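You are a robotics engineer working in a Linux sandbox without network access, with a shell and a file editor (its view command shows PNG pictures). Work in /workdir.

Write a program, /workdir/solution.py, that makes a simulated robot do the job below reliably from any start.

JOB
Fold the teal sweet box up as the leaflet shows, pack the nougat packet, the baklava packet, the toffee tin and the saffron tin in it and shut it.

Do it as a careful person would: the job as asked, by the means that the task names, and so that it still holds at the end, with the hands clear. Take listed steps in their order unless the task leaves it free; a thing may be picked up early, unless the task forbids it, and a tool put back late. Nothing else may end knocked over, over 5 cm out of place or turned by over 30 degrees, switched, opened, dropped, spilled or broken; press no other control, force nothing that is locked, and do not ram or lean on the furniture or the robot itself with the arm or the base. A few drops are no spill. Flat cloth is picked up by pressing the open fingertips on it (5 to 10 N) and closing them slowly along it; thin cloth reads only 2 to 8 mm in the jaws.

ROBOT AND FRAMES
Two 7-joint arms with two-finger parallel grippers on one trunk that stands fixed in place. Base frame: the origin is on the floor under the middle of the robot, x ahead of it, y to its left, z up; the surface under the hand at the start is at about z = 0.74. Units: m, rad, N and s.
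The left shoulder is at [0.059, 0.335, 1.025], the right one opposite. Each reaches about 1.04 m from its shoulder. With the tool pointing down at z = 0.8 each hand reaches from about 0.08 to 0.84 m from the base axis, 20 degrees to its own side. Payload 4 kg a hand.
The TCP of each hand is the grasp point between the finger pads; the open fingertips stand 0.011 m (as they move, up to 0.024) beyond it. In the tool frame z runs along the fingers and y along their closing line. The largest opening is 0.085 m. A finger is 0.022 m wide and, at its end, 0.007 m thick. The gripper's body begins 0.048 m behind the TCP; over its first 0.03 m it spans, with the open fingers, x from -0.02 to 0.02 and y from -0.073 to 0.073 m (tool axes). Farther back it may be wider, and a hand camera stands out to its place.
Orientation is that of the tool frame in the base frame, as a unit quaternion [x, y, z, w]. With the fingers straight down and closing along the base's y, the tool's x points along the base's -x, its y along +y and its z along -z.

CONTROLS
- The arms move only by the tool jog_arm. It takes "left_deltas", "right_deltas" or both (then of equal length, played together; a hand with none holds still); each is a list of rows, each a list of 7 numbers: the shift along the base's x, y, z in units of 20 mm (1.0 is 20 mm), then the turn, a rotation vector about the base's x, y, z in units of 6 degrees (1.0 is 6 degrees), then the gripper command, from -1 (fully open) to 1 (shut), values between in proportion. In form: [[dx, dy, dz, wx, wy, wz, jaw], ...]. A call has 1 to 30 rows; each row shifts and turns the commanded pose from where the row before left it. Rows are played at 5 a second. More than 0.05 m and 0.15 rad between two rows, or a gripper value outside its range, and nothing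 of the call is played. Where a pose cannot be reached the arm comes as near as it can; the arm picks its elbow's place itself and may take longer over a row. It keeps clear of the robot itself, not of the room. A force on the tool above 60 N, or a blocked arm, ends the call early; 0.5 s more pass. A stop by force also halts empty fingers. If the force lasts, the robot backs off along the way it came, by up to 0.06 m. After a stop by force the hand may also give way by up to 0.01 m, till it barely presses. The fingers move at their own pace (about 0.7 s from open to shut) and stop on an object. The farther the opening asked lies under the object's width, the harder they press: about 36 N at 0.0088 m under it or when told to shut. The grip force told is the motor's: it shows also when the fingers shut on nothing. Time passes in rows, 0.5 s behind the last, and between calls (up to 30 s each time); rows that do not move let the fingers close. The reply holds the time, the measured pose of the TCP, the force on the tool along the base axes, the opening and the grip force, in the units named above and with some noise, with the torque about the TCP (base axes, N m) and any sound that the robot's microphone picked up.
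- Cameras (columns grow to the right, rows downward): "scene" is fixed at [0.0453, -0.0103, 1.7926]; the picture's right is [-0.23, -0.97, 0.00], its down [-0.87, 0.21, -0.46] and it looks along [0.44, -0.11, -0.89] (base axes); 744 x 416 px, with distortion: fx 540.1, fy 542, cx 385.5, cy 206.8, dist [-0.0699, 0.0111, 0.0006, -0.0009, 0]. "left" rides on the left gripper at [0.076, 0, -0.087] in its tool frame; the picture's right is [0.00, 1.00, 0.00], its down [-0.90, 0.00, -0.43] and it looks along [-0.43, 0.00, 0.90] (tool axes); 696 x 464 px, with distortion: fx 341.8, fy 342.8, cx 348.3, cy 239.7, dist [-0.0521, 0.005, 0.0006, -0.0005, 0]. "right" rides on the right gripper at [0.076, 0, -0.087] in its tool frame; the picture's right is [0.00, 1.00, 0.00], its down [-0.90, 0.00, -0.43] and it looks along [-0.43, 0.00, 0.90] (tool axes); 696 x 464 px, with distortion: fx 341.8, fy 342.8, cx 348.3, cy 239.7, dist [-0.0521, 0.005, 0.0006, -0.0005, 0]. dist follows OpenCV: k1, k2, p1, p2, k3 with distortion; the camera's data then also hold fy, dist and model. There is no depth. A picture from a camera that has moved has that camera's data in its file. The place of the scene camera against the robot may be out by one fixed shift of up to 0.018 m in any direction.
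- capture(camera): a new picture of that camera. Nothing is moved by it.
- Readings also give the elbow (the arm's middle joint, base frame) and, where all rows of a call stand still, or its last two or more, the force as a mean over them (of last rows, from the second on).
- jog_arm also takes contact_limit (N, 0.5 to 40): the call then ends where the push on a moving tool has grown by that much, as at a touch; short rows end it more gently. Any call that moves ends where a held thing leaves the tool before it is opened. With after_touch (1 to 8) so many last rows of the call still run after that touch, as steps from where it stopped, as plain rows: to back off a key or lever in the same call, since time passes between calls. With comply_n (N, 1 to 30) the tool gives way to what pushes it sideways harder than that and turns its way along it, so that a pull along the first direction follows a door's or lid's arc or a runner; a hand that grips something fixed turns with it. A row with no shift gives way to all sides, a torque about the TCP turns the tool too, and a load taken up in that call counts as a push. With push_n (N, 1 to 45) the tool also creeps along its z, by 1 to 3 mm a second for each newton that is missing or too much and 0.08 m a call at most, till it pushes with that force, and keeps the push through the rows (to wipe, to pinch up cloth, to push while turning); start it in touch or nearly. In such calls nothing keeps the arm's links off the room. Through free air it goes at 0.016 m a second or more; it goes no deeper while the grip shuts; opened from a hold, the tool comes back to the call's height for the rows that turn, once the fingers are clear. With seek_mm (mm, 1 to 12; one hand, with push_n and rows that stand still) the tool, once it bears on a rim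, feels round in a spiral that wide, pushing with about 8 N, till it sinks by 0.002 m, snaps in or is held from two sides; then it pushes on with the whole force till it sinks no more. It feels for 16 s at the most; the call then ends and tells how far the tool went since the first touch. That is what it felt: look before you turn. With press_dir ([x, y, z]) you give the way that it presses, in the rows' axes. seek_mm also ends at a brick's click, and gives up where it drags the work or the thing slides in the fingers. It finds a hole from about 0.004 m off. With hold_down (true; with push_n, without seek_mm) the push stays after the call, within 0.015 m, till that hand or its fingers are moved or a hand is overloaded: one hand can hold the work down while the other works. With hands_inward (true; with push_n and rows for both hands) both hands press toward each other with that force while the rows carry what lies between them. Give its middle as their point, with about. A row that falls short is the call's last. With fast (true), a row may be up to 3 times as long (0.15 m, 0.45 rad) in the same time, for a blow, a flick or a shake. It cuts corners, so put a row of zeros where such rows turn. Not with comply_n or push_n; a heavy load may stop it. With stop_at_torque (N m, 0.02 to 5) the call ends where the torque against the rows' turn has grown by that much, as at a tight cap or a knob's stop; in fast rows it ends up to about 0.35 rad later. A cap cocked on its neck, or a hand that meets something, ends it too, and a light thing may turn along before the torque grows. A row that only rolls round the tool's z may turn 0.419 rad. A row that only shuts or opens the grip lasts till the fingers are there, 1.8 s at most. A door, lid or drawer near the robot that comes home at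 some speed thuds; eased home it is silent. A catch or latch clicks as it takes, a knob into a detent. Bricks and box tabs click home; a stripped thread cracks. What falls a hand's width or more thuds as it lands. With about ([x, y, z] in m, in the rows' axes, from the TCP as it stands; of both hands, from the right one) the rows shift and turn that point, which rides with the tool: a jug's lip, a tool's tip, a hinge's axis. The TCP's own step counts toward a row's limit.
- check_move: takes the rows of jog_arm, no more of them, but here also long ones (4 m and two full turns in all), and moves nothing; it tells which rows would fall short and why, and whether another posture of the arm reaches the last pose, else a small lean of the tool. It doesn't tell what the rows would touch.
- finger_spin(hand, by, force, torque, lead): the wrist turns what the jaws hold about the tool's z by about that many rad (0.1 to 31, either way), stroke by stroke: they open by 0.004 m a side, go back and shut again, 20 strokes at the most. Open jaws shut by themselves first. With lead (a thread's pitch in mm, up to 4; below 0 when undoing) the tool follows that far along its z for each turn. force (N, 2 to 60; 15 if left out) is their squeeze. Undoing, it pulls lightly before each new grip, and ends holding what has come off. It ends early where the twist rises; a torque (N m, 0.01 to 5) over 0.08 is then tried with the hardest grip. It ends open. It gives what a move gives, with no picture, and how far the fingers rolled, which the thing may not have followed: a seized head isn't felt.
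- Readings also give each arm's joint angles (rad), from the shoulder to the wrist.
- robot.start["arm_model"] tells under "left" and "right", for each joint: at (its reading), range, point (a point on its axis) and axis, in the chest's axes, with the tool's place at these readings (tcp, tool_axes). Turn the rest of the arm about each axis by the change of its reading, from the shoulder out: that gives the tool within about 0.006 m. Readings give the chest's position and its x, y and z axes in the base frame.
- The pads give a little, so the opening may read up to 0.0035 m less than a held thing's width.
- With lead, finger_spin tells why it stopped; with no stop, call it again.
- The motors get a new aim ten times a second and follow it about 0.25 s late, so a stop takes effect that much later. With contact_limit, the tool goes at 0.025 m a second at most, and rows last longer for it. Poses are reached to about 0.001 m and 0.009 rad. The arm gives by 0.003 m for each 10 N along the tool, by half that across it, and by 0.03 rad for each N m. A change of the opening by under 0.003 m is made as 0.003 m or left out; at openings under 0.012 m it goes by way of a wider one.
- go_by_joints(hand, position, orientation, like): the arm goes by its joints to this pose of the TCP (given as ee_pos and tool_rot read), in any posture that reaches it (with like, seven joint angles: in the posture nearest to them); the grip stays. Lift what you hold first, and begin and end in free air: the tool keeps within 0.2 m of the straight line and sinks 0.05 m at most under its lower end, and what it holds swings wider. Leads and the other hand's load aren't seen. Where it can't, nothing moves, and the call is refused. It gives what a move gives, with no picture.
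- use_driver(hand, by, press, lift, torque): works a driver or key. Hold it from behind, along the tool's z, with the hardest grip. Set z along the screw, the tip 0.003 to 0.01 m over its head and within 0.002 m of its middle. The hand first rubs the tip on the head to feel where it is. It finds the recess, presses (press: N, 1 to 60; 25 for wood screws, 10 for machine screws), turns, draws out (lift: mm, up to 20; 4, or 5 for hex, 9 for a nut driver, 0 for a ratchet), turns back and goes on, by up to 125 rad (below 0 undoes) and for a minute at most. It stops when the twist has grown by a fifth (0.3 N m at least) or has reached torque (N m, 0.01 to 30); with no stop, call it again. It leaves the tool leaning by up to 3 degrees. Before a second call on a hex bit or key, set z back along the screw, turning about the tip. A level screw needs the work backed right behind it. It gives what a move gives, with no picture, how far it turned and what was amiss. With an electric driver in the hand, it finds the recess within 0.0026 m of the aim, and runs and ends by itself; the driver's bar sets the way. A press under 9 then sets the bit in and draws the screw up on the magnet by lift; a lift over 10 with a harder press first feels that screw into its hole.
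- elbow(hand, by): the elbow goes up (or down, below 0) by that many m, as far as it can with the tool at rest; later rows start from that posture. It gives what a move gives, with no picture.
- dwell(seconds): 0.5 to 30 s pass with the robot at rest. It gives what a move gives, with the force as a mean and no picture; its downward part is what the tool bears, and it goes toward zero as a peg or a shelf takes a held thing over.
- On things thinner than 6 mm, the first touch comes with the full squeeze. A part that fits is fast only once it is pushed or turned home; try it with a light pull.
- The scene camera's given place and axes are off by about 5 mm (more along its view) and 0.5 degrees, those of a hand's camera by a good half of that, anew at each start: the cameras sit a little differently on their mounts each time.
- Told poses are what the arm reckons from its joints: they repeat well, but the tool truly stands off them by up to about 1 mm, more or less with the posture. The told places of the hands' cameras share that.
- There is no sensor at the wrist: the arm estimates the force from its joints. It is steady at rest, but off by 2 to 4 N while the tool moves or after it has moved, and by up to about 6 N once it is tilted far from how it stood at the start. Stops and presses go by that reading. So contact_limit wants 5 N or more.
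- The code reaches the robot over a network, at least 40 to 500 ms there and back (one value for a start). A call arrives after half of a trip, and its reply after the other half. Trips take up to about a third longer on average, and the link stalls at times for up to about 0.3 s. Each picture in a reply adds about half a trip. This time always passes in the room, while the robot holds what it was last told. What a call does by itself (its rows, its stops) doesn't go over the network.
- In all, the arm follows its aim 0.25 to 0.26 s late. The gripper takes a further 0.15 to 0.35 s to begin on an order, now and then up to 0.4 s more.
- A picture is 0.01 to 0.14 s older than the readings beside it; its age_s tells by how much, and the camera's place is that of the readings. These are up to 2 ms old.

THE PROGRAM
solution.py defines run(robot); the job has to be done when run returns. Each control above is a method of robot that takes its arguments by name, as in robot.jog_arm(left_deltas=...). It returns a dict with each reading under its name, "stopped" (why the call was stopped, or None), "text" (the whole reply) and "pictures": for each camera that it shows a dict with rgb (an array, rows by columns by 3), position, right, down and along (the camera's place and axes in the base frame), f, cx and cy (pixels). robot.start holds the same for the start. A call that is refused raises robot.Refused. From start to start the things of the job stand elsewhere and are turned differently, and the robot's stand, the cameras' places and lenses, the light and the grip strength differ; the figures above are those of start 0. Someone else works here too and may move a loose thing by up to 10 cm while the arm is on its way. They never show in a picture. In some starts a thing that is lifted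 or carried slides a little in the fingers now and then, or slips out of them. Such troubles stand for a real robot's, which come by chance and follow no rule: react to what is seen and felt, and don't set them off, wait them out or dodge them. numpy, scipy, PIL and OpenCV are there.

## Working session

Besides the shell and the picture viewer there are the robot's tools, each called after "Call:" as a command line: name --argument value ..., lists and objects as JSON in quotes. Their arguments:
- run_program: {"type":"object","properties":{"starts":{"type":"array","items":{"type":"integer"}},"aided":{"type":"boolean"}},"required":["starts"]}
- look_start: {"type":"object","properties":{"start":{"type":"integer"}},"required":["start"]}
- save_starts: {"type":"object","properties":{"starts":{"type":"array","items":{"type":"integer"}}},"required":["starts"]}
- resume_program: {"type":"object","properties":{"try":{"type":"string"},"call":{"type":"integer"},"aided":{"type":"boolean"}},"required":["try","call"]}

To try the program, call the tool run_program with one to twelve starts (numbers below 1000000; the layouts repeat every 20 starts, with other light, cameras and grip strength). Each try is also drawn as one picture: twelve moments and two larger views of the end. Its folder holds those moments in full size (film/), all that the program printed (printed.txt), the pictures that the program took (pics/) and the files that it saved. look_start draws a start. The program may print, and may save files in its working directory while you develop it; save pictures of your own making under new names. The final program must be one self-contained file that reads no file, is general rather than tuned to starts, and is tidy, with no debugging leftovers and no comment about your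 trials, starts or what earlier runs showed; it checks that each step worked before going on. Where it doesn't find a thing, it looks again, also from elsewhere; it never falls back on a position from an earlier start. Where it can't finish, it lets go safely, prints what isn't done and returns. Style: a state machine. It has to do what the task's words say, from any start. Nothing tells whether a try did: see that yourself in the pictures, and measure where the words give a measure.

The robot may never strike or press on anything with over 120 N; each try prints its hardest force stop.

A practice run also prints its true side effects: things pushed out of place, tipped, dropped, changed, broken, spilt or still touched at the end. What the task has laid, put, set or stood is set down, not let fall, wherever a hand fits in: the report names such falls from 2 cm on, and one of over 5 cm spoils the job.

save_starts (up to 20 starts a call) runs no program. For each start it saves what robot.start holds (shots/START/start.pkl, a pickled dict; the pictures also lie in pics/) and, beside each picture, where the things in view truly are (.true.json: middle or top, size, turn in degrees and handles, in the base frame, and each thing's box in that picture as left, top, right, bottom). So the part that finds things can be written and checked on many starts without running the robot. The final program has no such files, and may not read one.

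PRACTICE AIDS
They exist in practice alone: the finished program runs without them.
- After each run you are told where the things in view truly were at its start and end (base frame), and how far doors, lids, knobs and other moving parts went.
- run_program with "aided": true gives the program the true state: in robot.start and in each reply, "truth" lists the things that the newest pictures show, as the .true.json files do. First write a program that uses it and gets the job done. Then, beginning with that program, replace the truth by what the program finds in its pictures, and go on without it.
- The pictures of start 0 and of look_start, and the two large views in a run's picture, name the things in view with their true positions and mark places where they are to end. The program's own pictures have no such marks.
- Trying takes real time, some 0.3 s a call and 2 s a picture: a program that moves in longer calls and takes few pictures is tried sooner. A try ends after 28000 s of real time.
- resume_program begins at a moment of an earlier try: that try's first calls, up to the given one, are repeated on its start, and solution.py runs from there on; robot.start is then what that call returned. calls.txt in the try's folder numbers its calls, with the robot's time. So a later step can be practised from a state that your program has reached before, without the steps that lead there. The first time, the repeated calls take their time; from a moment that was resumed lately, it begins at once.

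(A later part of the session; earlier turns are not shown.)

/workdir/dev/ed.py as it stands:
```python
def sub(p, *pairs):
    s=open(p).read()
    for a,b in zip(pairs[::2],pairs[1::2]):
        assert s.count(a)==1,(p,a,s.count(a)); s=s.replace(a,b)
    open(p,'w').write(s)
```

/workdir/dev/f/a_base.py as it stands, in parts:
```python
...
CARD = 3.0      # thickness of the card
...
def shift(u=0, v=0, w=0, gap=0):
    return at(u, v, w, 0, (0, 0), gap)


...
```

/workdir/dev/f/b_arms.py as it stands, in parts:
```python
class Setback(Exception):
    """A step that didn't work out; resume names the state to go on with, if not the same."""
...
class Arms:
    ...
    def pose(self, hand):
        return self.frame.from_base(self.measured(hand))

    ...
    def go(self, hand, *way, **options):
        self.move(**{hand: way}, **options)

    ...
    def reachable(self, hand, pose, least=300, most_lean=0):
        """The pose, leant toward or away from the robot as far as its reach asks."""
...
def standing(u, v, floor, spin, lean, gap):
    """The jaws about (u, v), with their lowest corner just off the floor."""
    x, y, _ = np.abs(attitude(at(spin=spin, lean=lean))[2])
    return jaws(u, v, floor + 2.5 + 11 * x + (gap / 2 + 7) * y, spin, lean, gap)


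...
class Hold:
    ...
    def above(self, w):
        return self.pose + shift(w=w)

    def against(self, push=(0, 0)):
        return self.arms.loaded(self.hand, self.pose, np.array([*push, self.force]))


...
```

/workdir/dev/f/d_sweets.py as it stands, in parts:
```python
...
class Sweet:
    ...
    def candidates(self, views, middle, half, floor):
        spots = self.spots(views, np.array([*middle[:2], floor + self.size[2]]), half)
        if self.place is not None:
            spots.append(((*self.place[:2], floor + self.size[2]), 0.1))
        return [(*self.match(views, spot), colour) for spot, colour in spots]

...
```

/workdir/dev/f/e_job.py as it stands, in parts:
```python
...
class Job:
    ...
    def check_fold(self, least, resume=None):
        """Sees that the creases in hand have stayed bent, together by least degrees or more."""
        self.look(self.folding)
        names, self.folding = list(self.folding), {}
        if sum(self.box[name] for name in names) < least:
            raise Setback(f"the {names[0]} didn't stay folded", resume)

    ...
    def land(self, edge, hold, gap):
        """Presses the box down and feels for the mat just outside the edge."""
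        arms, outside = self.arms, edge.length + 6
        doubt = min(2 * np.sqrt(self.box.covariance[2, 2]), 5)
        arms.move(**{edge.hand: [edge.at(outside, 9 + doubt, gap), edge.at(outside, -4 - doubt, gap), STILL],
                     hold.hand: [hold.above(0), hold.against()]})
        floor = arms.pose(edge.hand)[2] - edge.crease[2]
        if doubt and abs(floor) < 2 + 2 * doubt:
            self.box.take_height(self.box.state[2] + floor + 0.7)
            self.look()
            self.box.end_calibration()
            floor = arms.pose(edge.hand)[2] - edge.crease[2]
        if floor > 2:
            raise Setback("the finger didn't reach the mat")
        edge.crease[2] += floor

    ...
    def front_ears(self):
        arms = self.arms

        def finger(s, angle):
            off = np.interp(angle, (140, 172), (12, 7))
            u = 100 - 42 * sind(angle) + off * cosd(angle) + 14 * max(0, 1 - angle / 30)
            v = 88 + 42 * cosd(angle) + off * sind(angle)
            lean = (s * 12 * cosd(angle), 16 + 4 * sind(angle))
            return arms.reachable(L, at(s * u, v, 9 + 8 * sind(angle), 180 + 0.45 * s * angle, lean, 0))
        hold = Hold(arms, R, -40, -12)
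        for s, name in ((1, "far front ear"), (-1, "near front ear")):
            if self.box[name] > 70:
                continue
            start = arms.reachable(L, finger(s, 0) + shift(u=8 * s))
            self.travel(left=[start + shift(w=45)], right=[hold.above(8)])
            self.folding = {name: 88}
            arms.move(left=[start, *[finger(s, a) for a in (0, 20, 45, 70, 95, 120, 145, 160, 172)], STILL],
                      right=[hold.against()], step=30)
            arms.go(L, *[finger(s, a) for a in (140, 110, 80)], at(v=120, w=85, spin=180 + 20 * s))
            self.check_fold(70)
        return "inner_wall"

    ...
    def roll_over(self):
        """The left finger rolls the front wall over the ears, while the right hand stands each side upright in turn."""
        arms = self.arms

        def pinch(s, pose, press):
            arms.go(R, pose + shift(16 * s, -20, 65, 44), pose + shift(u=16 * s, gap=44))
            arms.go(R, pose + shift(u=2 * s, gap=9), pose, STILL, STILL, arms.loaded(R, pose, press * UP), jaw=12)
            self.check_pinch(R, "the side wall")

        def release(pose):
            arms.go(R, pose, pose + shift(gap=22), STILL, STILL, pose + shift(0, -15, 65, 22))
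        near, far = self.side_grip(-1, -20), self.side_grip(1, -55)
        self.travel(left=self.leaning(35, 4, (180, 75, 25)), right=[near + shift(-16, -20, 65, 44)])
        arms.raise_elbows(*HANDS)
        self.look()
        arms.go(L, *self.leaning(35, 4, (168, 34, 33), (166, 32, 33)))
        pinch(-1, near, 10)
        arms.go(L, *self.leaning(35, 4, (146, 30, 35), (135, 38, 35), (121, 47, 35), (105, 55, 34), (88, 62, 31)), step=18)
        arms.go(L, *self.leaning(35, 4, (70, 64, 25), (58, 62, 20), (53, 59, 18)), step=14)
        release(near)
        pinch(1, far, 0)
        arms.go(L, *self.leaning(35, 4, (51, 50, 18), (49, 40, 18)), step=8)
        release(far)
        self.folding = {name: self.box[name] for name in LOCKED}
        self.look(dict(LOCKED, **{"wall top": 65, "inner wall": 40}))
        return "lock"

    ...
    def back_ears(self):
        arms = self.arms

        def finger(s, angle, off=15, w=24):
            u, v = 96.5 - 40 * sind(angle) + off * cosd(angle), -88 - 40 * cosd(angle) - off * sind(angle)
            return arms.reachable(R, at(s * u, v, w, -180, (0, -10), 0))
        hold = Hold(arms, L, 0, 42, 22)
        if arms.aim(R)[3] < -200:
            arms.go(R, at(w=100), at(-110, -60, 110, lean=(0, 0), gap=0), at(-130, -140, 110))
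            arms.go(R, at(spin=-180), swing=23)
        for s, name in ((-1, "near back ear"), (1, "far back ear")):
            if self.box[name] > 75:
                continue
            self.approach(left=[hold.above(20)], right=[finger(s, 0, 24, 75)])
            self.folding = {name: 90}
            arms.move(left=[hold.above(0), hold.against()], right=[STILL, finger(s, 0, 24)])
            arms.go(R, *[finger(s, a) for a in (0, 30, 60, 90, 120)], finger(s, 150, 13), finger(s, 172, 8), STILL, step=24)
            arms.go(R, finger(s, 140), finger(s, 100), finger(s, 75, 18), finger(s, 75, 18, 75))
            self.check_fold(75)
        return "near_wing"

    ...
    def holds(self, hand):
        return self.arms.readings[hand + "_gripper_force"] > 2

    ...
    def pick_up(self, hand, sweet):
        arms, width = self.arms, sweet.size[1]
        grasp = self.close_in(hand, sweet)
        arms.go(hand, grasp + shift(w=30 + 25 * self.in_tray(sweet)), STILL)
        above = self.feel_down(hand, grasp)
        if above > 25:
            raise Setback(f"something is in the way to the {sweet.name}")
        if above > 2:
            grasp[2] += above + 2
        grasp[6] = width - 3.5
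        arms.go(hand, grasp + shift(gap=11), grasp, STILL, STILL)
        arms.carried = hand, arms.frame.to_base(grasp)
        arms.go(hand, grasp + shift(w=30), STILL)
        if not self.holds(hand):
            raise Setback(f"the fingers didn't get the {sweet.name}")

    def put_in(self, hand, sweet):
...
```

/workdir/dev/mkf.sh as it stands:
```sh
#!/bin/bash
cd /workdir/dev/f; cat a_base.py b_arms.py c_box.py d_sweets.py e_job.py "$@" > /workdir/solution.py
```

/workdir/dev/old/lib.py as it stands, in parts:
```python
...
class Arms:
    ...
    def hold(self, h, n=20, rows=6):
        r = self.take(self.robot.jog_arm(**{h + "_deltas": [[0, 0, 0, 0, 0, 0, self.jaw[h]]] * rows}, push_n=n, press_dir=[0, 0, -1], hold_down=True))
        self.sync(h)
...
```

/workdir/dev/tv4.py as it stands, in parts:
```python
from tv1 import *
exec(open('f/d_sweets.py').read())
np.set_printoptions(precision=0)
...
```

```bash
cd /workdir/dev; awk '/^== pack/{n++} n>=4' /workdir/runs/036_start51/log.txt | cut -c1-170 | head -64; grep -n -A12 "FIND 206" /workdir/runs/035_start40/log.txt | cut -c1-170
```

```text
== pack call 230 t357
 231 t362 travel l 51,330,250 d1,0,0 F0,1,1 r 50,-441,249 d0,-1,-1 F-1,2,0 
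  LOOK 234 ok=True q[391, 508] cpu0.26 at 561,18,744,-1 err -0.7,1.1,0.6,0.5 
  FIND 234 saf True *e-1,0,0 f0.57 m0.60 e-1,0,0 f0.57 m0.10 true 23,-472,8 y153.0 t5
 235 t366 travel r 22,-472,98 d-1,0,0 F2,2,1 g80.5/0 
  FIND 236 saf True *e-1,1,0 f0.50 m0.71 e-1,1,0 f0.50 m0.10 true 23,-472,8 y153.0 t5
 237 t368 travel r 23,-471,55 d0,0,1 F0,1,0 g80.5/0 
  FIND 238 saf True *e-1,1,0 f0.54 m0.73 e-1,1,0 f0.54 m0.10 true 23,-472,8 y153.0 t5
 239 t370 pick_up r 22,-471,28 d0,0,0 F-1,1,1 g80.5/0 
 240 t372 feel_down r 22,-472,-2 d0,0,-1 F0,2,2 g80.5/0 
 241 t374 pick_up r 22,-471,-2 d0,0,0 F0,2,2 g51.2/18 
   STOP stopped in row 2 (right hand): the held thing left the tool; the commanded pose is now the measured one
 242 t375 pick_up r 21,-471,28 d0,0,0 F0,0,0 g47.5/0 
Setback in packing the sweets: stopped in row 2 (right hand): the held thing left the tool; the commanded pose is now the measured one
 243 t378 back_off l 51,330,250 d0,0,0 F0,1,1 r 23,-471,119 d1,0,1 F1,1,0 g47.5/0 
  LOOK 246 ok=True q[309, 384] cpu0.15 at 561,18,744,0 err -0.5,1.1,0.6,0.5 
== pack call 246 t378
 247 t382 travel l 50,331,250 d0,1,0 F0,1,1 r 51,-440,250 d1,0,0 F-1,0,1 
  LOOK 250 ok=True q[401, 506] cpu0.16 at 561,18,744,-1 err -0.6,1.0,0.6,0.4 
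  FIND 250 saf True *e0,1,0 f0.59 m0.60 e0,1,0 f0.59 m0.10 true 11,-476,5 y143.0 t0
 251 t385 travel r 11,-476,98 d0,0,0 F0,0,2 g80.5/0 
  FIND 252 saf True *e0,1,0 f0.50 m0.70 e0,1,0 f0.50 m0.10 true 11,-476,5 y143.0 t0
 253 t387 travel r 11,-474,53 d-1,1,0 F1,1,2 g80.5/0 
  FIND 254 saf True *e0,1,0 f0.52 m0.72 e0,1,0 f0.52 m0.10 true 11,-476,5 y143.0 t0
 255 t389 pick_up r 12,-475,29 d0,0,1 F0,0,0 g80.5/0 
 256 t391 feel_down r 12,-475,-1 d1,0,0 F1,1,2 g80.5/0 
 257 t393 pick_up r 12,-476,-1 d1,0,0 F1,2,1 g52.0/18 
 258 t394 pick_up r 12,-476,29 d0,-1,1 F0,2,-1 g52.0/18 
   NOTE heard: thud
   STOP stopped in row 7 (right hand): the held thing left the tool; the commanded pose is now the measured one
 259 t396 put_in r -152,-449,111 d0,0,0 F0,2,2 g48.8/0 
Setback in packing the sweets: stopped in row 7 (right hand): the held thing left the tool; the commanded pose is now the measured one
 260 t398 back_off l 50,330,250 d0,0,0 F0,0,2 r -152,-449,200 d0,0,0 F0,1,1 g48.8/0 
  LOOK 263 ok=True q[306, 380] cpu0.21 at 561,18,744,0 err -0.5,1.1,0.6,0.5 
== pack call 263 t398
 264 t403 travel l 50,330,250 d0,0,0 F-1,0,1 r 49,-440,249 d-1,0,-1 F-1,1,0 
  LOOK 267 ok=True q[393, 509] cpu0.19 at 561,18,744,-1 err -0.9,0.6,0.6,0.5 
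  FIND 267 saf True *e0,1,0 f0.64 m0.65 e153,19,0 f0.13 m0.10 true -130,-495,5 y120.0 t0
 268 t407 travel r -130,-494,99 d0,0,0 F1,1,-1 g80.0/0 
  FIND 269 saf True *e-1,1,0 f0.59 m0.71 e-1,1,0 f0.59 m0.10 true -130,-495,5 y120.0 t0
 270 t409 travel r -130,-494,54 d0,0,0 F-1,1,2 g80.0/0 
  FIND 271 saf True *e-1,0,0 f0.60 m0.74 e-1,0,0 f0.60 m0.10 true -130,-495,5 y120.0 t0
 272 t410 pick_up r -131,-495,28 d0,0,0 F-1,0,1 g80.0/0 
 273 t412 feel_down r -131,-494,-2 d0,0,0 F0,0,1 g80.0/0 
 274 t414 pick_up r -131,-494,-1 d0,0,1 F0,0,1 g52.0/18 
 275 t415 pick_up r -131,-495,29 d0,0,0 F0,1,0 g52.0/18 
 276 t420 put_in r -152,39,80 d0,0,0 F1,-1,0 g52.0/18 
 277 t422 travel r -36,39,75 d1,0,0 F1,2,1 g52.0/18 
  LOOK 279 ok=True q[138, 179] cpu0.18 at 561,20,744,0 err -0.8,2.6,0.6,0.5 
  HELD saf seen -0.8,-0.8,0.0 f0.42 true -0.5,-0.9,-1.7 t0
 280 t424 put_in r -38,40,67 d-1,0,-1 F1,1,1 g52.0/18 
   STOP stopped in row 2 (right hand): the force on the tool changed by as much as was asked; the commanded pose now l
 281 t428 feel_down r -37,41,6 d0,0,0 F0,2,1 g52.0/18 
 282 t430 let_go r -38,40,110 d-1,-1,0 F0,1,0 g60.7/0 
  FIND 283 saf True *e0,1,0 f0.59 m0.36 e0,2,0 f0.59 m0.10 true -38,40,12 y89.0 t0
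== tuck call 283 t430
 284 t434 travel l -1,140,84 d-1,0,0 F-1,0,0 r 0,-328,159 d0,-1,0 F0,0,1 
  LOOK 287 ok=True q[422, 537] cpu0.21 at 562,19,744,-1 err -0.4,1.5,0.6,0.4 
 288 t436 tuck l 0,105,15 d0,0,1 F0,2,0 r 0,-287,99 d0,1,0 F-1,-1,0 
 289 t441 tuck r 0,-37,73 d0,0,1 F1,3,6 bw=90 l=69
 290 t445 tuck l -1,66,98 d-1,-1,0 F-2,0,1 g50.0/0 
 291 t448 tuck r 0,-104,40 d0,0,-1 F0,-3,1 
 292 t450 squeeze l 1,51,82 d1,2,1 F0,6,3 g50.8/3 r 0,-104,40 d0,-3,-1 F0,-6,1 l=72 fl=99
 293 t452 squeeze l 1,53,65 d1,1,2 F0,4,2 g50.8/2 r 0,-104,40 d0,-3,-1 F0,-5,0 l=78 fl=102
165:  FIND 206 tof True *e0,4,0 f0.48 m0.29 true -95,392,5 y15.0 t0
166- 207 t325 pick_up l -96,395,-2 d-1,0,0 F4,-1,0 g51.5/16 
167- 208 t326 pick_up l -96,395,30 d0,0,0 F1,0,4 g51.5/17 
168-   STOP stopped in row 8 (left hand): the held thing left the tool; the commanded pose is now the measured one
169- 209 t328 travel l -38,239,79 d0,0,0 F1,0,2 g47.6/0 
170-Setback in packing the sweets: stopped in row 8 (left hand): the held thing left the tool; the commanded pose is now the measured one
171- 210 t331 back_off l -38,239,170 d0,0,1 F2,1,1 g47.6/0 r -40,-439,250 d0,0,0 F-1,-1,0 
172-  LOOK 213 ok=True q[329, 394] cpu0.31 at 497,-29,744,-1 err 0.1,1.3,0.4,-0.2 
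173-== pack call 213 t331
174-  LOOK 216 ok=True q[330, 397] cpu0.32 at 497,-29,744,-1 err 0.1,1.4,0.4,-0.2 
175-  FIND 216 tof True *e1,1,0 f0.46 m0.94 true -64,311,9 y7.0 t0
176- 217 t336 travel l -63,313,99 d0,1,0 F1,2,2 g80.7/0 
177- 218 t337 pick_up l -62,311,98 d0,-1,0 F1,1,2 g80.7/0 
```

```bash
cd /workdir/runs; for d in 035_* 036_*; do echo "$d $(sed -n '/== front_ears/,/== inner_wall/p' $d/log.txt | grep -oE '(Fs|ns|Ffe|nfe)[=:][-0-9/]+' | tr '\n' ' ') | $(grep -m1 ' land ' $d/log.txt | cut -c1-50) $(grep -B1 -m1 ' land ' $d/log.txt | grep -o 'err.*')"; done; for d in 036_*; do echo "$d $(sed -n '/== roll_over/,/== lock/p' $d/log.txt | grep -E 'pinch' | head -4| cut -d' ' -f6- | tr '\n' '|')"; done
```

```text
035_start40 Fs=42 Ffe=171 Fs=47 Ffe=88 Ffe:88/88 ns=56 nfe=168 nfe=87 nfe:87/87  |  15 t22 land l -160,15,1 d0,-3,8 F-1,0,19 g24.6/1  err 0.7,-0.8,-1.0,0.1 
035_start43 Fs=41 Ffe=170 Fs=46 Ffe=88 Ffe:87/88 ns=54 nfe=170 nfe=88 nfe:86/88  |  15 t20 land l -160,17,0 d0,-1,8 F1,2,22 g23.9/1 r err 1.0,-1.3,-0.4,0.1 
035_start45 Fs=42 Ffe=172 Fs=47 Ffe=90 Ffe:90/90 ns=54 nfe=171 nfe=88 nfe:87/88  |  15 t18 land l -160,17,-4 d1,-1,3 F0,0,8 g23.6/0 r err -1.7,-0.6,3.6,0.1 
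035_start46 Fs=44 Ffe=163 Fs=48 Ffe=84 Ffe:85/84 ns=59 nfe=171 nfe=88 nfe:88/88  |  15 t20 land l -159,17,-1 d1,-1,6 F-1,-2,14 g23.9/ err -0.6,-1.2,1.5,0.1 
035_start49 Fs=45 Ffe=165 Fs=49 Ffe=85 Ffe:67/85 Ffe:68/85 Fs=12 Ffe=154 Fs=36 Ffe=86 Ffe:86/86 ns=53 nfe=170 nfe=88 nfe:88/88  |  15 t19 land l -159,17,-3 d1,-1,4 F-1,1,15 g24.4/0 err -0.1,-1.9,2.5,-0.1 
035_start53 Fs=41 Ffe=171 Fs=47 Ffe=90 Ffe:89/90 ns=49 nfe=170 nfe=92 nfe:89/92  |  15 t25 land l -159,17,-1 d2,-1,6 F0,-2,12 g24.9/0 err -0.6,-0.8,1.0,0.1 
036_start41 Fs=46 Ffe=170 Fs=48 Ffe=90 Ffe:87/90 ns=54 nfe=170 nfe=91 nfe:86/91  |  15 t20 land l -159,17,-1 d1,-1,6 F-2,1,11 g24.8/1 err 0.3,0.2,0.4,0.2 
036_start42 Fs=45 Ffe=163 Fs=48 Ffe=84 Ffe:84/84 ns=54 nfe=172 nfe=89 nfe:89/89  |  15 t18 land l -160,16,-2 d0,-2,4 F0,-3,8 g24.4/1  err -0.5,-1.6,2.0,-0.1 
036_start47 Fs=46 Ffe=167 Ffe=86 Ffe:86/86 ns=55 nfe=169 nfe=88 nfe:89/88  |  15 t21 land l -159,17,-2 d1,-1,5 F0,1,8 g24.4/0 r err -0.8,-2.1,2.1,0.0 
036_start48 Fs=40 Ffe=171 Fs=46 Ffe=89 Ffe:88/89 ns=58 nfe=169 nfe=88 nfe:88/88  |  15 t21 land l -159,16,2 d2,-2,9 F0,1,16 g24.8/2 r err 0.3,-0.8,-1.7,0.0 
036_start51 Fs=46 Ffe=164 Fs=48 Ffe=84 Ffe:86/84 ns=55 nfe=171 nfe=88 nfe:86/88  |  15 t20 land l -158,17,-3 d2,-1,4 F-2,0,10 g24.0/0 err -0.4,-0.6,2.6,0.1 
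036_start52 Fs=41 Ffe=169 Fs=46 Ffe=87 Ffe:86/87 ns=55 nfe=167 nfe=86 nfe:82/86  |  15 t19 land l -159,16,0 d2,-2,8 F0,1,14 g23.9/1 r err 2.1,0.9,-0.8,0.1 
036_start58 Fs=44 Ffe=167 Fs=47 Ffe=86 Ffe:66/86 Ffe:66/86 Fs=11 Ffe=149 Fs=34 Ffe=86 Ffe:84/86 ns=55 nfe=169 nfe=89 nfe:88/89  |  15 t21 land l -160,17,1 d0,0,0 F0,2,1 g24.0/0 r 3 
036_start59 Fs=43 Ffe=172 Fs=47 Ffe=90 Ffe:88/90 ns=58 nfe=170 nfe=89 nfe:88/89  |  15 t21 land l -159,17,-3 d2,-1,4 F2,-3,10 g24.0/0 err -0.6,-1.1,2.4,0.4 
036_start41 -112,-20,18 d0,0,0 F0,-3,-2 g44.9/0 |-95,-20,23 d4,1,11 F0,0,16 g3.2/28 ns=89|113,-55,18 d0,0,0 F0,-1,-2 g44.4/0 |98,-55,21 d2,0,3 F1,-1,2 g3.2/28 iw=11 Fs=90 Ffe=90|
036_start42 -112,-20,18 d0,0,0 F1,0,0 g44.4/0 |-96,-19,23 d3,3,10 F-2,0,20 g3.2/18 ns=90|113,-54,18 d1,1,0 F2,-2,1 g44.0/0 |97,-55,19 d1,0,1 F4,-1,1 g2.8/18 fw=86 wt=77 Fs=90 Ffe=89|
036_start47 -112,-20,18 d0,0,0 F0,1,1 g44.6/0 |-94,-19,23 d5,2,12 F1,1,16 g3.3/12 ns=88|112,-55,18 d-1,0,0 F1,2,0 g43.9/0 |96,-55,18 d0,0,0 F3,0,1 g3.3/25 wt=68 iw=13 Fs=90 Ffe=90|
036_start48 -112,-21,18 d0,-1,0 F1,0,-1 g44.0/0 |-97,-20,21 d2,1,9 F-2,-1,14 g3.1/16 ns=90|113,-56,18 d1,-1,0 F1,0,1 g43.7/0 |97,-56,19 d1,-1,1 F2,-2,1 g2.8/16 iw=39 Fs=90 Ffe=90|
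036_start51 -113,-20,18 d0,0,0 F0,1,0 g44.5/0 |-96,-19,21 d2,2,9 F-4,0,16 g2.7/28 ns=90|112,-55,18 d0,0,0 F-1,0,0 g44.5/0 ns=82 nfe=98|98,-55,21 d1,0,3 F3,0,4 g2.7/28 iw=34 nfe=96 Fs=90 Ffe=90|
036_start52 -112,-20,17 d0,0,-1 F0,1,0 g43.5/0 |-95,-21,22 d4,0,10 F0,-1,15 g2.8/26 ns=89|114,-55,18 d1,0,0 F-1,0,0 g44.4/0 |99,-55,21 d3,0,3 F1,-1,3 g2.8/26 iw=28 nfe=96 Fs=90 Ffe=90|
036_start58 -113,-20,18 d-1,0,0 F0,-1,1 g44.0/0 |-95,-20,22 d3,2,10 F-1,-1,14 g2.7/17 ns=90|118,-59,20 d5,-4,2 F4,-4,4 g45.6/3 iw=60 Fs=21 Ffe=122|97,-55,19 d0,0,1 F1,0,0 Fs=19|
036_start59 -112,-21,17 d0,-1,-1 F1,0,0 g44.4/0 |-97,-20,21 d2,1,8 F-2,1,15 g2.9/38 ns=90|112,-55,18 d0,0,0 F-1,0,0 g43.6/0 ns=88|97,-55,20 d0,0,2 F1,-3,2 g2.9/39 wt=26 iw=56 ns=78 nfe=100 Fs=90 Ffe=93|
```

```bash
cd /workdir/dev; cp -r f old/f036; python3 - <<'E'
from ed import sub
J='f/e_job.py'
sub(J,'''                     hold.hand: [hold.above(0), hold.against()]})
        floor =''','''                     hold.hand: [hold.above(0), hold.against()]}, step=12)
        floor =''')
sub(J,'''            if self.box[name] > 70:
                continue
            start = arms.reachable(L''','''            if self.box[name] > 55:
                continue
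            start = arms.reachable(L''')
sub(J,"self.check_fold(70)","self.check_fold(55)")
sub(J,"            if self.box[name] > 75:\n","            if self.box[name] > 62:\n")
sub(J,"self.check_fold(75)","self.check_fold(62)")
sub(J,'''        def pinch(s, pose, press):
            arms.go(R, pose + shift(16 * s, -20, 65, 44), pose + shift(u=16 * s, gap=44))
''','''        def around(s, pose):
            return standing(s * 119, pose[1], CARD + 1, pose[3], pose[4:6], 57)

        def pinch(s, pose, press):
            arms.go(R, around(s, pose) + shift(v=-24, w=78), around(s, pose), around(s, pose) + shift(u=-11 * s, w=13))
''')
sub(J,"right=[near + shift(-16, -20, 65, 44)])","right=[around(-1, near) + shift(v=-24, w=78)])")
sub(J,'''        if not self.holds(hand):
            raise Setback(f"the fingers didn't get''','''        if not self.holds(hand):
            sweet.place = None
            raise Setback(f"the fingers didn't get''')
sub('f/d_sweets.py',"floor + self.size[2]), 0.1))","floor + self.size[2]), 0.15))")
E
./mkf.sh h.py; cat fake2.py | head -60; python3 fake2.py 0 3 7 18 2>&1 | tail -8
```

```text
"""Dry run with stubbed vision and contact: checks row limits and Python errors."""
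import sys, os, importlib.util, numpy as np
src=open('/workdir/dev/fake.py').read(); exec(src[:src.index("os.chdir")])
os.chdir('/workdir/tmp')
for k in sys.argv[1:]:
    sp = importlib.util.spec_from_file_location('sol', '/workdir/solution.py'); m = importlib.util.module_from_spec(sp); sp.loader.exec_module(m)
    f = Fake(int(k)); T={t['name']:t for t in f.start['truth']}
    def follow(self, views, expected):
        t=T['teal sweet box']; self.state[:4]=t['centre'][0]*1000,t['centre'][1]*1000,744,t['yaw']%360-180
        for n,a in expected.items(): self[n]=a
        return True
    m.Box.follow=follow; m.Box.search=lambda *a:None; m.Job.views=lambda s,c=m.CAMERAS:[f.capture(x) and None for x in c]; m.Box.grey_balance=lambda *a:None; m.Sweet.match=lambda s,v,spot,*a:(np.array([*spot,0]),0.5)
    give=m.Arms.give; m.Arms.give=lambda s,h: (lambda p:np.array([np.sign(p[0])*9*(abs(p[0])>100),9*np.sign(p[1]),0]))(s.pose(h))
    m.Job.check_pinch=lambda *a:None; m.Job.holds=lambda *a:True
    def find(s,*a): t=T[s.name]; s.place=s.place if np.size(a[2])==1 and a[2]<100 else np.array([t['centre'][0]*1000,t['centre'][1]*1000,764,t['yaw']]); s.n=getattr(s,'n',0)+1; return True
    m.Sweet.find=find
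    land=m.Job.land
    def land2(s,*a):
        s.box.end_calibration(); land(s,*a); a[0].crease[2]+=4
    m.Job.land=land2
    mv=m.Arms.move
    def mv2(s,*a,**k):
        mv(s,*a,**k); [ST.append((round(s.stretch(h,s.aim(h))),h[0],sys._getframe(2).f_code.co_name,round(s.aim(h)[3]))) for h in m.HANDS]; s.clicks+=abs(s.gap('left')-13)<0.1
    m.Arms.move=mv2
    ST=[]; m.run(f); print(k, 'ok', f.r['clock'], f.calls, min(ST), max(ST))
    if os.path.exists('log.txt'): print(''.join(l for l in open('log.txt') if not l.startswith(' ') or 'File' in l or 'Error' in l or '-v' in os.environ.get('V','')))
== pack call 85 t226
== pack call 96 t250
== pack call 107 t270
== pack call 119 t296
== tuck call 131 t320
== press_home call 141 t348
The box is folded, packed and shut.
```

Call:
run_program --starts '[60,63,64,65,66,69,70,73,74,75,76,77]' --aided true

```text
start 60: the program ran to its end; ended at 420 s after 278 calls; force stops 0; side effects: none; picture: runs/037_start60/film.png
truly, at the start (base frame, m): teal sweet box middle [0.493, -0.027, 0.745], turned 178.0 degrees; nougat packet middle [0.588, 0.276, 0.754], turned -2.0 degrees; teal sweet box inside top [0.493, -0.029, 0.747], turned 178.0 degrees; baklava packet middle [0.361, -0.489, 0.753], turned -121.0 degrees; toffee tin middle [0.412, 0.365, 0.749], turned 15.0 degrees; saffron tin middle [0.612, -0.437, 0.753], turned -107.0 degrees; teal sweet box inner wall middle [0.498, 0.143, 0.745], turned to 0.0 degrees (shut 90.0, open 0.0); teal sweet box lid middle [0.486, -0.253, 0.745], turned to 0.0 degrees (shut 90.0, open 0.0); teal sweet box wall top middle [0.497, 0.116, 0.745], turned to -0.0 degrees (shut 90.0, open 0.0); teal sweet box lid flap middle [0.482, -0.359, 0.745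], turned to 0.0 degrees (shut 90.0, open 0.0); teal sweet box front wall middle [0.496, 0.089, 0.745], turned to -0.0 degrees (shut 90.0, open 0.0); teal sweet box right lid wing middle [0.375, -0.253, 0.745], turned to 0.0 degrees (shut 90.0, open 0.0); teal sweet box left lid wing middle [0.596, -0.26, 0.745], turned to 0.0 degrees (shut 90.0, open 0.0); teal sweet box back wall middle [0.489, -0.143, 0.745], turned to -0.0 degrees (shut 90.0, open 0.0); teal sweet box left front ear middle [0.617, 0.086, 0.745], turned to -0.0 degrees (shut 90.0, open 0.0); teal sweet box right front ear middle [0.376, 0.094, 0.745], turned to -0.0 degrees (shut 90.0, open 0.0)
truly, at the end (base frame, m): teal sweet box middle [0.493, -0.03, 0.745], turned 178.0 degrees; teal sweet box inside top [0.493, -0.032, 0.747], turned 178.0 degrees; teal sweet box wall top middle [0.496, 0.058, 0.794], turned to 88.8 degrees (shut 90.0, open 0.0); teal sweet box front wall middle [0.496, 0.062, 0.77], turned to 89.4 degrees (shut 90.0, open 0.0); teal sweet box inner wall middle [0.495, 0.054, 0.77], turned to 90.3 degrees (shut 90.0, open 0.0); teal sweet box lid flap middle [0.495, 0.05, 0.771], turned to 86.3 degrees (shut 90.0, open 0.0); teal sweet box back wall middle [0.49, -0.123, 0.77], turned to 87.4 degrees (shut 90.0, open 0.0); teal sweet box left back ear middle [0.56, -0.121, 0.77], turned to 89.5 degrees (shut 90.0, open 0.0); teal sweet box lid middle [0.493, -0.037, 0.792], turned to 93.4 degrees (shut 90.0, open 0.0); teal sweet box left lid wing middle [0.586, -0.037, 0.774], turned to 87.7 degrees (shut 90.0, open 0.0); teal sweet box left side middle [0.59, -0.033, 0.77], turned to 89.3 degrees (shut 90.0, open 0.0); grey work mat middle [0.491, -0.087, 0.742], turned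 -92.0 degrees; teal sweet box right lid wing middle [0.4, -0.032, 0.774], turned to 87.7 degrees (shut 90.0, open 0.0); teal sweet box right side middle [0.396, -0.027, 0.77], turned to 89.3 degrees (shut 90.0, open 0.0); box leaflet middle [0.794, -0.11, 0.873], turned -91.0 degrees
truly, parts that move: teal sweet box inner wall turns from 90 (shut) to 0 (open) degrees: 0 at the start, 0 to 121.1 on the way, 90.3 at the end; teal sweet box lid turns from 90 (shut) to 0 (open) degrees: 0 at the start, -1 to 93.4 on the way, 93.4 at the end; teal sweet box wall top turns from 90 (shut) to 0 (open) degrees: -0 at the start, -0 to 90.4 on the way, 88.8 at the end; teal sweet box lid flap turns from 90 (shut) to 0 (open) degrees: 0 at the start, 0 to 102.1 on the way, 86.3 at the end; teal sweet box front wall turns from 90 (shut) to 0 (open) degrees: -0 at the start, -0 to 91.9 on the way, 89.4 at the end; teal sweet box right lid wing turns from 90 (shut) to 0 (open) degrees: 0 at the start, 0 to 89.9 on the way, 87.7 at the end; teal sweet box left lid wing turns from 90 (shut) to 0 (open) degrees: 0 at the start, 0 to 87.7 on the way, 87.7 at the end; teal sweet box back wall turns from 90 (shut) to 0 (open) degrees: -0 at the start, -0 to 90.5 on the way, 87.4 at the end

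start 63: the program ran to its end; ended at 433 s after 278 calls; force stops 0; side effects: none; picture: runs/037_start63/film.png
truly, at the start (base frame, m): teal sweet box middle [0.461, 0.033, 0.745], turned 180.0 degrees; nougat packet middle [0.528, 0.402, 0.752], turned 55.0 degrees; teal sweet box inside top [0.461, 0.031, 0.747], turned 180.0 degrees; baklava packet middle [0.358, -0.402, 0.754], turned -55.0 degrees; toffee tin middle [0.428, 0.268, 0.753], turned 12.0 degrees; saffron tin middle [0.56, -0.407, 0.753], turned 102.0 degrees; teal sweet box lid middle [0.461, -0.193, 0.745], turned to 0.0 degrees (shut 90.0, open 0.0); teal sweet box right lid wing middle [0.35, -0.196, 0.745], turned to 0.0 degrees (shut 90.0, open 0.0); teal sweet box back wall middle [0.461, -0.083, 0.745], turned to -0.0 degrees (shut 90.0, open 0.0); teal sweet box front wall middle [0.461, 0.149, 0.745], turned to -0.0 degrees (shut 90.0, open 0.0); teal sweet box wall top middle [0.461, 0.176, 0.745], turned to -0.0 degrees (shut 90.0, open 0.0); teal sweet box inner wall middle [0.461, 0.203, 0.745], turned to 0.0 degrees (shut 90.0, open 0.0); teal sweet box right back ear middle [0.34, -0.082, 0.745], turned to 0.0 degrees (shut 90.0, open 0.0); teal sweet box right front ear middle [0.341, 0.151, 0.745], turned to -0.0 degrees (shut 90.0, open 0.0); teal sweet box lid flap middle [0.46, -0.299, 0.745], turned to 0.0 degrees (shut 90.0, open 0.0); teal sweet box left lid wing middle [0.571, -0.197, 0.745], turned to 0.0 degrees (shut 90.0, open 0.0)
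truly, at the end (base frame, m): teal sweet box middle [0.463, 0.033, 0.745], turned 180.0 degrees; teal sweet box inside top [0.463, 0.032, 0.747], turned 180.0 degrees; teal sweet box wall top middle [0.464, 0.122, 0.794], turned to 90.3 degrees (shut 90.0, open 0.0); teal sweet box front wall middle [0.464, 0.125, 0.77], turned to 89.4 degrees (shut 90.0, open 0.0); teal sweet box inner wall middle [0.464, 0.118, 0.77], turned to 88.9 degrees (shut 90.0, open 0.0); teal sweet box lid flap middle [0.464, 0.114, 0.77], turned to 85.9 degrees (shut 90.0, open 0.0); teal sweet box back wall middle [0.463, -0.059, 0.77], turned to 87.4 degrees (shut 90.0, open 0.0); teal sweet box left back ear middle [0.532, -0.056, 0.77], turned to 89.5 degrees (shut 90.0, open 0.0); teal sweet box lid middle [0.463, 0.026, 0.792], turned to 93.8 degrees (shut 90.0, open 0.0); teal sweet box left side middle [0.56, 0.033, 0.77], turned to 89.4 degrees (shut 90.0, open 0.0); teal sweet box left lid wing middle [0.556, 0.028, 0.773], turned to 87.8 degrees (shut 90.0, open 0.0); grey work mat middle [0.461, -0.027, 0.742], turned -90.0 degrees; teal sweet box right lid wing middle [0.371, 0.03, 0.773], turned to 87.8 degrees (shut 90.0, open 0.0); teal sweet box right side middle [0.367, 0.034, 0.77], turned to 89.4 degrees (shut 90.0, open 0.0); box leaflet middle [0.777, -0.055, 0.873], turned -89.0 degrees
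truly, parts that move: teal sweet box lid turns from 90 (shut) to 0 (open) degrees: 0 at the start, -2.5 to 93.8 on the way, 93.8 at the end; teal sweet box right lid wing turns from 90 (shut) to 0 (open) degrees: 0 at the start, 0 to 90.2 on the way, 87.8 at the end; teal sweet box back wall turns from 90 (shut) to 0 (open) degrees: -0 at the start, -0.3 to 90.5 on the way, 87.4 at the end; teal sweet box front wall turns from 90 (shut) to 0 (open) degrees: -0 at the start, -0 to 92.3 on the way, 89.4 at the end; teal sweet box wall top turns from 90 (shut) to 0 (open) degrees: -0 at the start, -0 to 91.7 on the way, 90.3 at the end; teal sweet box inner wall turns from 90 (shut) to 0 (open) degrees: 0 at the start, 0 to 123.4 on the way, 88.9 at the end; teal sweet box right back ear turns from 90 (shut) to 0 (open) degrees: 0 at the start, 0 to 172 on the way, 89.4 at the end; teal sweet box right front ear turns from 90 (shut) to 0 (open) degrees: -0 at the start, -0 to 169.5 on the way, 89.6 at the end

start 64: the program ran to its end; ended at 476 s after 276 calls; force stops 0; side effects: none; picture: runs/037_start64/film.png
truly, at the start (base frame, m): teal sweet box middle [0.447, 0.043, 0.745], turned 180.0 degrees; nougat packet middle [0.382, 0.391, 0.753], turned -159.0 degrees; teal sweet box inside top [0.447, 0.042, 0.747], turned 180.0 degrees; baklava packet middle [0.491, -0.435, 0.752], turned 58.0 degrees; toffee tin middle [0.503, 0.393, 0.752], turned -148.0 degrees; saffron tin middle [0.401, -0.362, 0.753], turned 63.0 degrees; teal sweet box left lid wing middle [0.557, -0.187, 0.745], turned to 0.0 degrees (shut 90.0, open 0.0); teal sweet box lid middle [0.446, -0.183, 0.745], turned to 0.0 degrees (shut 90.0, open 0.0);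 teal sweet box left back ear middle [0.567, -0.073, 0.745], turned to 0.0 degrees (shut 90.0, open 0.0); teal sweet box back wall middle [0.447, -0.073, 0.745], turned to -0.0 degrees (shut 90.0, open 0.0); teal sweet box lid flap middle [0.446, -0.289, 0.745], turned to 0.0 degrees (shut 90.0, open 0.0); grey work mat middle [0.447, -0.016, 0.742], turned -90.0 degrees; teal sweet box right lid wing middle [0.335, -0.186, 0.745], turned to 0.0 degrees (shut 90.0, open 0.0); box leaflet middle [0.744, -0.041, 0.873], turned -93.0 degrees; teal sweet box right back ear middle [0.326, -0.071, 0.745], turned to 0.0 degrees (shut 90.0, open 0.0); teal sweet box inner wall middle [0.448, 0.213, 0.745], turned to 0.0 degrees (shut 90.0, open 0.0)
truly, at the end (base frame, m): teal sweet box middle [0.446, 0.044, 0.745], turned 180.0 degrees; teal sweet box inside top [0.446, 0.043, 0.747], turned 180.0 degrees; teal sweet box wall top middle [0.446, 0.133, 0.793], turned to 92.8 degrees (shut 90.0, open 0.0); teal sweet box front wall middle [0.446, 0.136, 0.77], turned to 89.4 degrees (shut 90.0, open 0.0); teal sweet box inner wall middle [0.446, 0.129, 0.77], turned to 86.4 degrees (shut 90.0, open 0.0); teal sweet box lid flap middle [0.446, 0.125, 0.77], turned to 85.8 degrees (shut 90.0, open 0.0); teal sweet box back wall middle [0.445, -0.048, 0.77], turned to 87.4 degrees (shut 90.0, open 0.0); teal sweet box left back ear middle [0.515, -0.044, 0.77], turned to 89.4 degrees (shut 90.0, open 0.0); teal sweet box lid middle [0.446, 0.037, 0.791], turned to 93.9 degrees (shut 90.0, open 0.0); grey work mat middle [0.447, -0.016, 0.742], turned -90.0 degrees; teal sweet box left side middle [0.542, 0.044, 0.77], turned to 89.5 degrees (shut 90.0, open 0.0); teal sweet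 box left lid wing middle [0.538, 0.04, 0.773], turned to 87.8 degrees (shut 90.0, open 0.0); teal sweet box right lid wing middle [0.353, 0.041, 0.773], turned to 87.8 degrees (shut 90.0, open 0.0); teal sweet box right side middle [0.349, 0.045, 0.77], turned to 89.5 degrees (shut 90.0, open 0.0); box leaflet middle [0.744, -0.041, 0.873], turned -93.0 degrees
truly, parts that move: teal sweet box left lid wing turns from 90 (shut) to 0 (open) degrees: 0 at the start, 0 to 87.8 on the way, 87.8 at the end; teal sweet box lid turns from 90 (shut) to 0 (open) degrees: 0 at the start, -1.6 to 93.9 on the way, 93.9 at the end; teal sweet box left back ear turns from 90 (shut) to 0 (open) degrees: 0 at the start, 0 to 172 on the way, 89.4 at the end; teal sweet box back wall turns from 90 (shut) to 0 (open) degrees: -0 at the start, -0.7 to 90.5 on the way, 87.4 at the end; teal sweet box lid flap turns from 90 (shut) to 0 (open) degrees: 0 at the start, 0 to 101.5 on the way, 85.8 at the end; teal sweet box right lid wing turns from 90 (shut) to 0 (open) degrees: 0 at the start, 0 to 90 on the way, 87.8 at the end; teal sweet box right back ear turns from 90 (shut) to 0 (open) degrees: 0 at the start, 0 to 172 on the way, 89.4 at the end; teal sweet box inner wall turns from 90 (shut) to 0 (open) degrees: 0 at the start, 0 to 110.1 on the way, 86.4 at the end

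start 65: the program ran to its end; ended at 427 s after 276 calls; force stops 0; side effects: none; picture: runs/037_start65/film.png
truly, at the start (base frame, m): teal sweet box middle [0.649, 0.129, 0.745], turned 177.0 degrees; nougat packet middle [0.604, 0.546, 0.75], turned 36.0 degrees; teal sweet box inside top [0.649, 0.128, 0.747], turned 177.0 degrees; baklava packet middle [0.611, -0.377, 0.75], turned 9.0 degrees; toffee tin middle [0.731, 0.431, 0.753], turned 42.0 degrees; saffron tin middle [0.658, -0.282, 0.753], turned -64.0 degrees; teal sweet box right front ear middle [0.533, 0.252, 0.745], turned to -0.0 degrees (shut 90.0, open 0.0); teal sweet box right lid wing middle [0.528, -0.095, 0.745], turned to 0.0 degrees (shut 90.0, open 0.0); teal sweet box right side middle [0.528, 0.135, 0.745], turned to 0.0 degrees (shut 90.0, open 0.0); teal sweet box wall top middle [0.655, 0.272, 0.745], turned to -0.0 degrees (shut 90.0, open 0.0); teal sweet box inner wall middle [0.656, 0.299, 0.745], turned to 0.0 degrees (shut 90.0, open 0.0); teal sweet box front wall middle [0.654, 0.245, 0.745], turned to -0.0 degrees (shut 90.0, open 0.0); teal sweet box right back ear middle [0.523, 0.02, 0.745], turned to 0.0 degrees (shut 90.0, open 0.0); teal sweet box lid flap middle [0.634, -0.203, 0.745], turned to 0.0 degrees (shut 90.0, open 0.0); teal sweet box lid middle [0.639, -0.097, 0.745], turned to 0.0 degrees (shut 90.0, open 0.0); teal sweet box back wall middle [0.644, 0.014, 0.745], turned to -0.0 degrees (shut 90.0, open 0.0)
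truly, at the end (base frame, m): teal sweet box middle [0.648, 0.127, 0.745], turned 177.0 degrees; teal sweet box wall top middle [0.652, 0.215, 0.793], turned to 91.9 degrees (shut 90.0, open 0.0); teal sweet box front wall middle [0.652, 0.218, 0.77], turned to 89.4 degrees (shut 90.0, open 0.0); teal sweet box inner wall middle [0.652, 0.211, 0.77], turned to 87.3 degrees (shut 90.0, open 0.0); teal sweet box lid flap middle [0.652, 0.207, 0.77], turned to 85.8 degrees (shut 90.0, open 0.0); teal sweet box back wall middle [0.643, 0.034, 0.77], turned to 87.4 degrees (shut 90.0, open 0.0); teal sweet box left back ear middle [0.713, 0.035, 0.77], turned to 89.4 degrees (shut 90.0, open 0.0); teal sweet box lid middle [0.647, 0.119, 0.792], turned to 93.8 degrees (shut 90.0, open 0.0); teal sweet box left side middle [0.744, 0.122, 0.77], turned to 89.4 degrees (shut 90.0, open 0.0); teal sweet box left lid wing middle [0.74, 0.118, 0.773], turned to 87.8 degrees (shut 90.0, open 0.0); grey work mat middle [0.646, 0.07, 0.742], turned -93.0 degrees; teal sweet box right lid wing middle [0.555, 0.127, 0.773], turned to 87.8 degrees (shut 90.0, open 0.0); teal sweet box right side middle [0.551, 0.131, 0.77], turned to 89.4 degrees (shut 90.0, open 0.0); box leaflet middle [0.956, 0.076, 0.873], turned -90.0 degrees
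truly, parts that move: teal sweet box right front ear turns from 90 (shut) to 0 (open) degrees: -0 at the start, -0 to 169.9 on the way, 89.6 at the end; teal sweet box right lid wing turns from 90 (shut) to 0 (open) degrees: 0 at the start, 0 to 89.8 on the way, 87.8 at the end; teal sweet box right side turns from 90 (shut) to 0 (open) degrees: 0 at the start, 0 to 90.7 on the way, 89.4 at the end; teal sweet box wall top turns from 90 (shut) to 0 (open) degrees: -0 at the start, -0 to 115.1 on the way, 91.9 at the end; teal sweet box inner wall turns from 90 (shut) to 0 (open) degrees: 0 at the start, 0 to 109.2 on the way, 87.3 at the end; teal sweet box front wall turns from 90 (shut) to 0 (open) degrees: -0 at the start, -0 to 90.6 on the way, 89.4 at the end; teal sweet box right back ear turns from 90 (shut) to 0 (open) degrees: 0 at the start, 0 to 172 on the way, 89.4 at the end; teal sweet box lid flap turns from 90 (shut) to 0 (open) degrees: 0 at the start, 0 to 98.7 on the way, 85.8 at the end

start 66: the program ran to its end; ended at 402 s after 281 calls; force stops 0; side effects: none; picture: runs/037_start66/film.png
truly, at the start (base frame, m): teal sweet box middle [0.462, 0.139, 0.745], turned 179.0 degrees; nougat packet middle [0.45, 0.523, 0.75], turned 88.0 degrees; teal sweet box inside top [0.462, 0.137, 0.747], turned 179.0 degrees; baklava packet middle [0.594, -0.229, 0.754], turned -132.0 degrees; toffee tin middle [0.306, 0.348, 0.753], turned -168.0 degrees; saffron tin middle [0.296, -0.258, 0.753], turned -161.0 degrees; teal sweet box inner wall middle [0.465, 0.309, 0.745], turned to 0.0 degrees (shut 90.0, open 0.0); teal sweet box wall top middle [0.465, 0.282, 0.745], turned to -0.0 degrees (shut 90.0, open 0.0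); teal sweet box front wall middle [0.464, 0.255, 0.745], turned to -0.0 degrees (shut 90.0, open 0.0); teal sweet box right front ear middle [0.344, 0.258, 0.745], turned to -0.0 degrees (shut 90.0, open 0.0); teal sweet box right lid wing middle [0.347, -0.089, 0.745], turned to 0.0 degrees (shut 90.0, open 0.0); teal sweet box right back ear middle [0.34, 0.026, 0.745], turned to 0.0 degrees (shut 90.0, open 0.0); teal sweet box lid middle [0.458, -0.087, 0.745], turned to 0.0 degrees (shut 90.0, open 0.0); teal sweet box left front ear middle [0.585, 0.254, 0.745], turned to -0.0 degrees (shut 90.0, open 0.0); teal sweet box back wall middle [0.46, 0.023, 0.745], turned to -0.0 degrees (shut 90.0, open 0.0); grey work mat middle [0.461, 0.079, 0.742], turned -91.0 degrees
truly, at the end (base frame, m): teal sweet box middle [0.464, 0.138, 0.745], turned 179.0 degrees; teal sweet box inside top [0.464, 0.136, 0.747], turned 179.0 degrees; teal sweet box wall top middle [0.465, 0.226, 0.793], turned to 92.0 degrees (shut 90.0, open 0.0); teal sweet box front wall middle [0.465, 0.229, 0.77], turned to 89.4 degrees (shut 90.0, open 0.0); teal sweet box inner wall middle [0.465, 0.222, 0.77], turned to 87.2 degrees (shut 90.0, open 0.0); teal sweet box lid flap middle [0.465, 0.218, 0.769], turned to 85.7 degrees (shut 90.0, open 0.0); teal sweet box back wall middle [0.463, 0.045, 0.77], turned to 87.4 degrees (shut 90.0, open 0.0); teal sweet box left back ear middle [0.532, 0.048, 0.77], turned to 89.4 degrees (shut 90.0, open 0.0); teal sweet box lid middle [0.464, 0.13, 0.791], turned to 94.0 degrees (shut 90.0, open 0.0); teal sweet box left side middle [0.561, 0.136, 0.77], turned to 89.4 degrees (shut 90.0, open 0.0); teal sweet box left lid wing middle [0.556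, 0.132, 0.772], turned to 87.8 degrees (shut 90.0, open 0.0); grey work mat middle [0.461, 0.079, 0.742], turned -91.0 degrees; teal sweet box right lid wing middle [0.371, 0.134, 0.772], turned to 87.8 degrees (shut 90.0, open 0.0); teal sweet box right side middle [0.367, 0.139, 0.77], turned to 89.4 degrees (shut 90.0, open 0.0); box leaflet middle [0.769, 0.047, 0.873], turned -86.0 degrees
truly, parts that move: teal sweet box inner wall turns from 90 (shut) to 0 (open) degrees: 0 at the start, 0 to 108.9 on the way, 87.2 at the end; teal sweet box wall top turns from 90 (shut) to 0 (open) degrees: -0 at the start, -0 to 112.8 on the way, 92 at the end; teal sweet box front wall turns from 90 (shut) to 0 (open) degrees: -0 at the start, -0 to 90.6 on the way, 89.4 at the end; teal sweet box right front ear turns from 90 (shut) to 0 (open) degrees: -0 at the start, -0 to 90.1 on the way, 89.6 at the end; teal sweet box right lid wing turns from 90 (shut) to 0 (open) degrees: 0 at the start, 0 to 90.3 on the way, 87.8 at the end; teal sweet box right back ear turns from 90 (shut) to 0 (open) degrees: 0 at the start, 0 to 172 on the way, 89.4 at the end; teal sweet box lid turns from 90 (shut) to 0 (open) degrees: 0 at the start, -1.1 to 94 on the way, 94 at the end; teal sweet box left front ear turns from 90 (shut) to 0 (open) degrees: -0 at the start, -0 to 167 on the way, 89.6 at the end

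start 69: the program ran to its end; ended at 439 s after 278 calls; force stops 0; side effects: none; picture: runs/037_start69/film.png
truly, at the start (base frame, m): teal sweet box middle [0.493, 0.194, 0.745], turned -177.0 degrees; nougat packet middle [0.433, 0.478, 0.754], turned -38.0 degrees; teal sweet box inside top [0.494, 0.192, 0.747], turned -177.0 degrees; baklava packet middle [0.39, -0.247, 0.754], turned -143.0 degrees; toffee tin middle [0.608, 0.481, 0.753], turned 85.0 degrees; saffron tin middle [0.585, -0.336, 0.749], turned -106.0 degrees; teal sweet box inner wall middle [0.485, 0.363, 0.745], turned to 0.0 degrees (shut 90.0, open 0.0); teal sweet box wall top middle [0.487, 0.337, 0.745], turned to -0.0 degrees (shut 90.0, open 0.0); teal sweet box front wall middle [0.488, 0.309, 0.745], turned to -0.0 degrees (shut 90.0, open 0.0); teal sweet box right lid wing middle [0.394, -0.041, 0.745], turned to 0.0 degrees (shut 90.0, open 0.0); teal sweet box left front ear middle [0.608, 0.317, 0.745], turned to -0.0 degrees (shut 90.0, open 0.0); teal sweet box right back ear middle [0.379, 0.073, 0.745], turned to 0.0 degrees (shut 90.0, open 0.0); teal sweet box right front ear middle [0.367, 0.305, 0.745], turned to -0.0 degrees (shut 90.0, open 0.0); teal sweet box lid middle [0.504, -0.032, 0.745], turned to 0.0 degrees (shut 90.0, open 0.0); teal sweet box back wall middle [0.499, 0.078, 0.745], turned to -0.0 degrees (shut 90.0, open 0.0); teal sweet box lid flap middle [0.509, -0.138, 0.745], turned to 0.0 degrees (shut 90.0, open 0.0)
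truly, at the end (base frame, m): teal sweet box middle [0.496, 0.191, 0.745], turned -178.0 degrees; teal sweet box inside top [0.496, 0.189, 0.747], turned -178.0 degrees; teal sweet box wall top middle [0.493, 0.28, 0.793], turned to 90.6 degrees (shut 90.0, open 0.0); teal sweet box front wall middle [0.493, 0.283, 0.77], turned to 89.4 degrees (shut 90.0, open 0.0); teal sweet box inner wall middle [0.493, 0.276, 0.77], turned to 88.5 degrees (shut 90.0, open 0.0); teal sweet box lid flap middle [0.493, 0.271, 0.77], turned to 85.9 degrees (shut 90.0, open 0.0); teal sweet box back wall middle [0.499, 0.098, 0.77], turned to 87.4 degrees (shut 90.0, open 0.0); teal sweet box left back ear middle [0.568, 0.105, 0.77], turned to 89.4 degrees (shut 90.0, open 0.0); teal sweet box lid middle [0.496, 0.184, 0.792], turned to 93.8 degrees (shut 90.0, open 0.0); teal sweet box left side middle [0.592, 0.194, 0.77], turned to 89.4 degrees (shut 90.0, open 0.0); teal sweet box left lid wing middle [0.589, 0.19, 0.773], turned to 87.8 degrees (shut 90.0, open 0.0); grey work mat middle [0.497, 0.134, 0.742], turned -87.0 degrees; teal sweet box right lid wing middle [0.403, 0.184, 0.773], turned to 87.8 degrees (shut 90.0, open 0.0); teal sweet box right side middle [0.399, 0.188, 0.77], turned to 89.4 degrees (shut 90.0, open 0.0); box leaflet middle [0.823, 0.122, 0.873], turned -93.0 degrees
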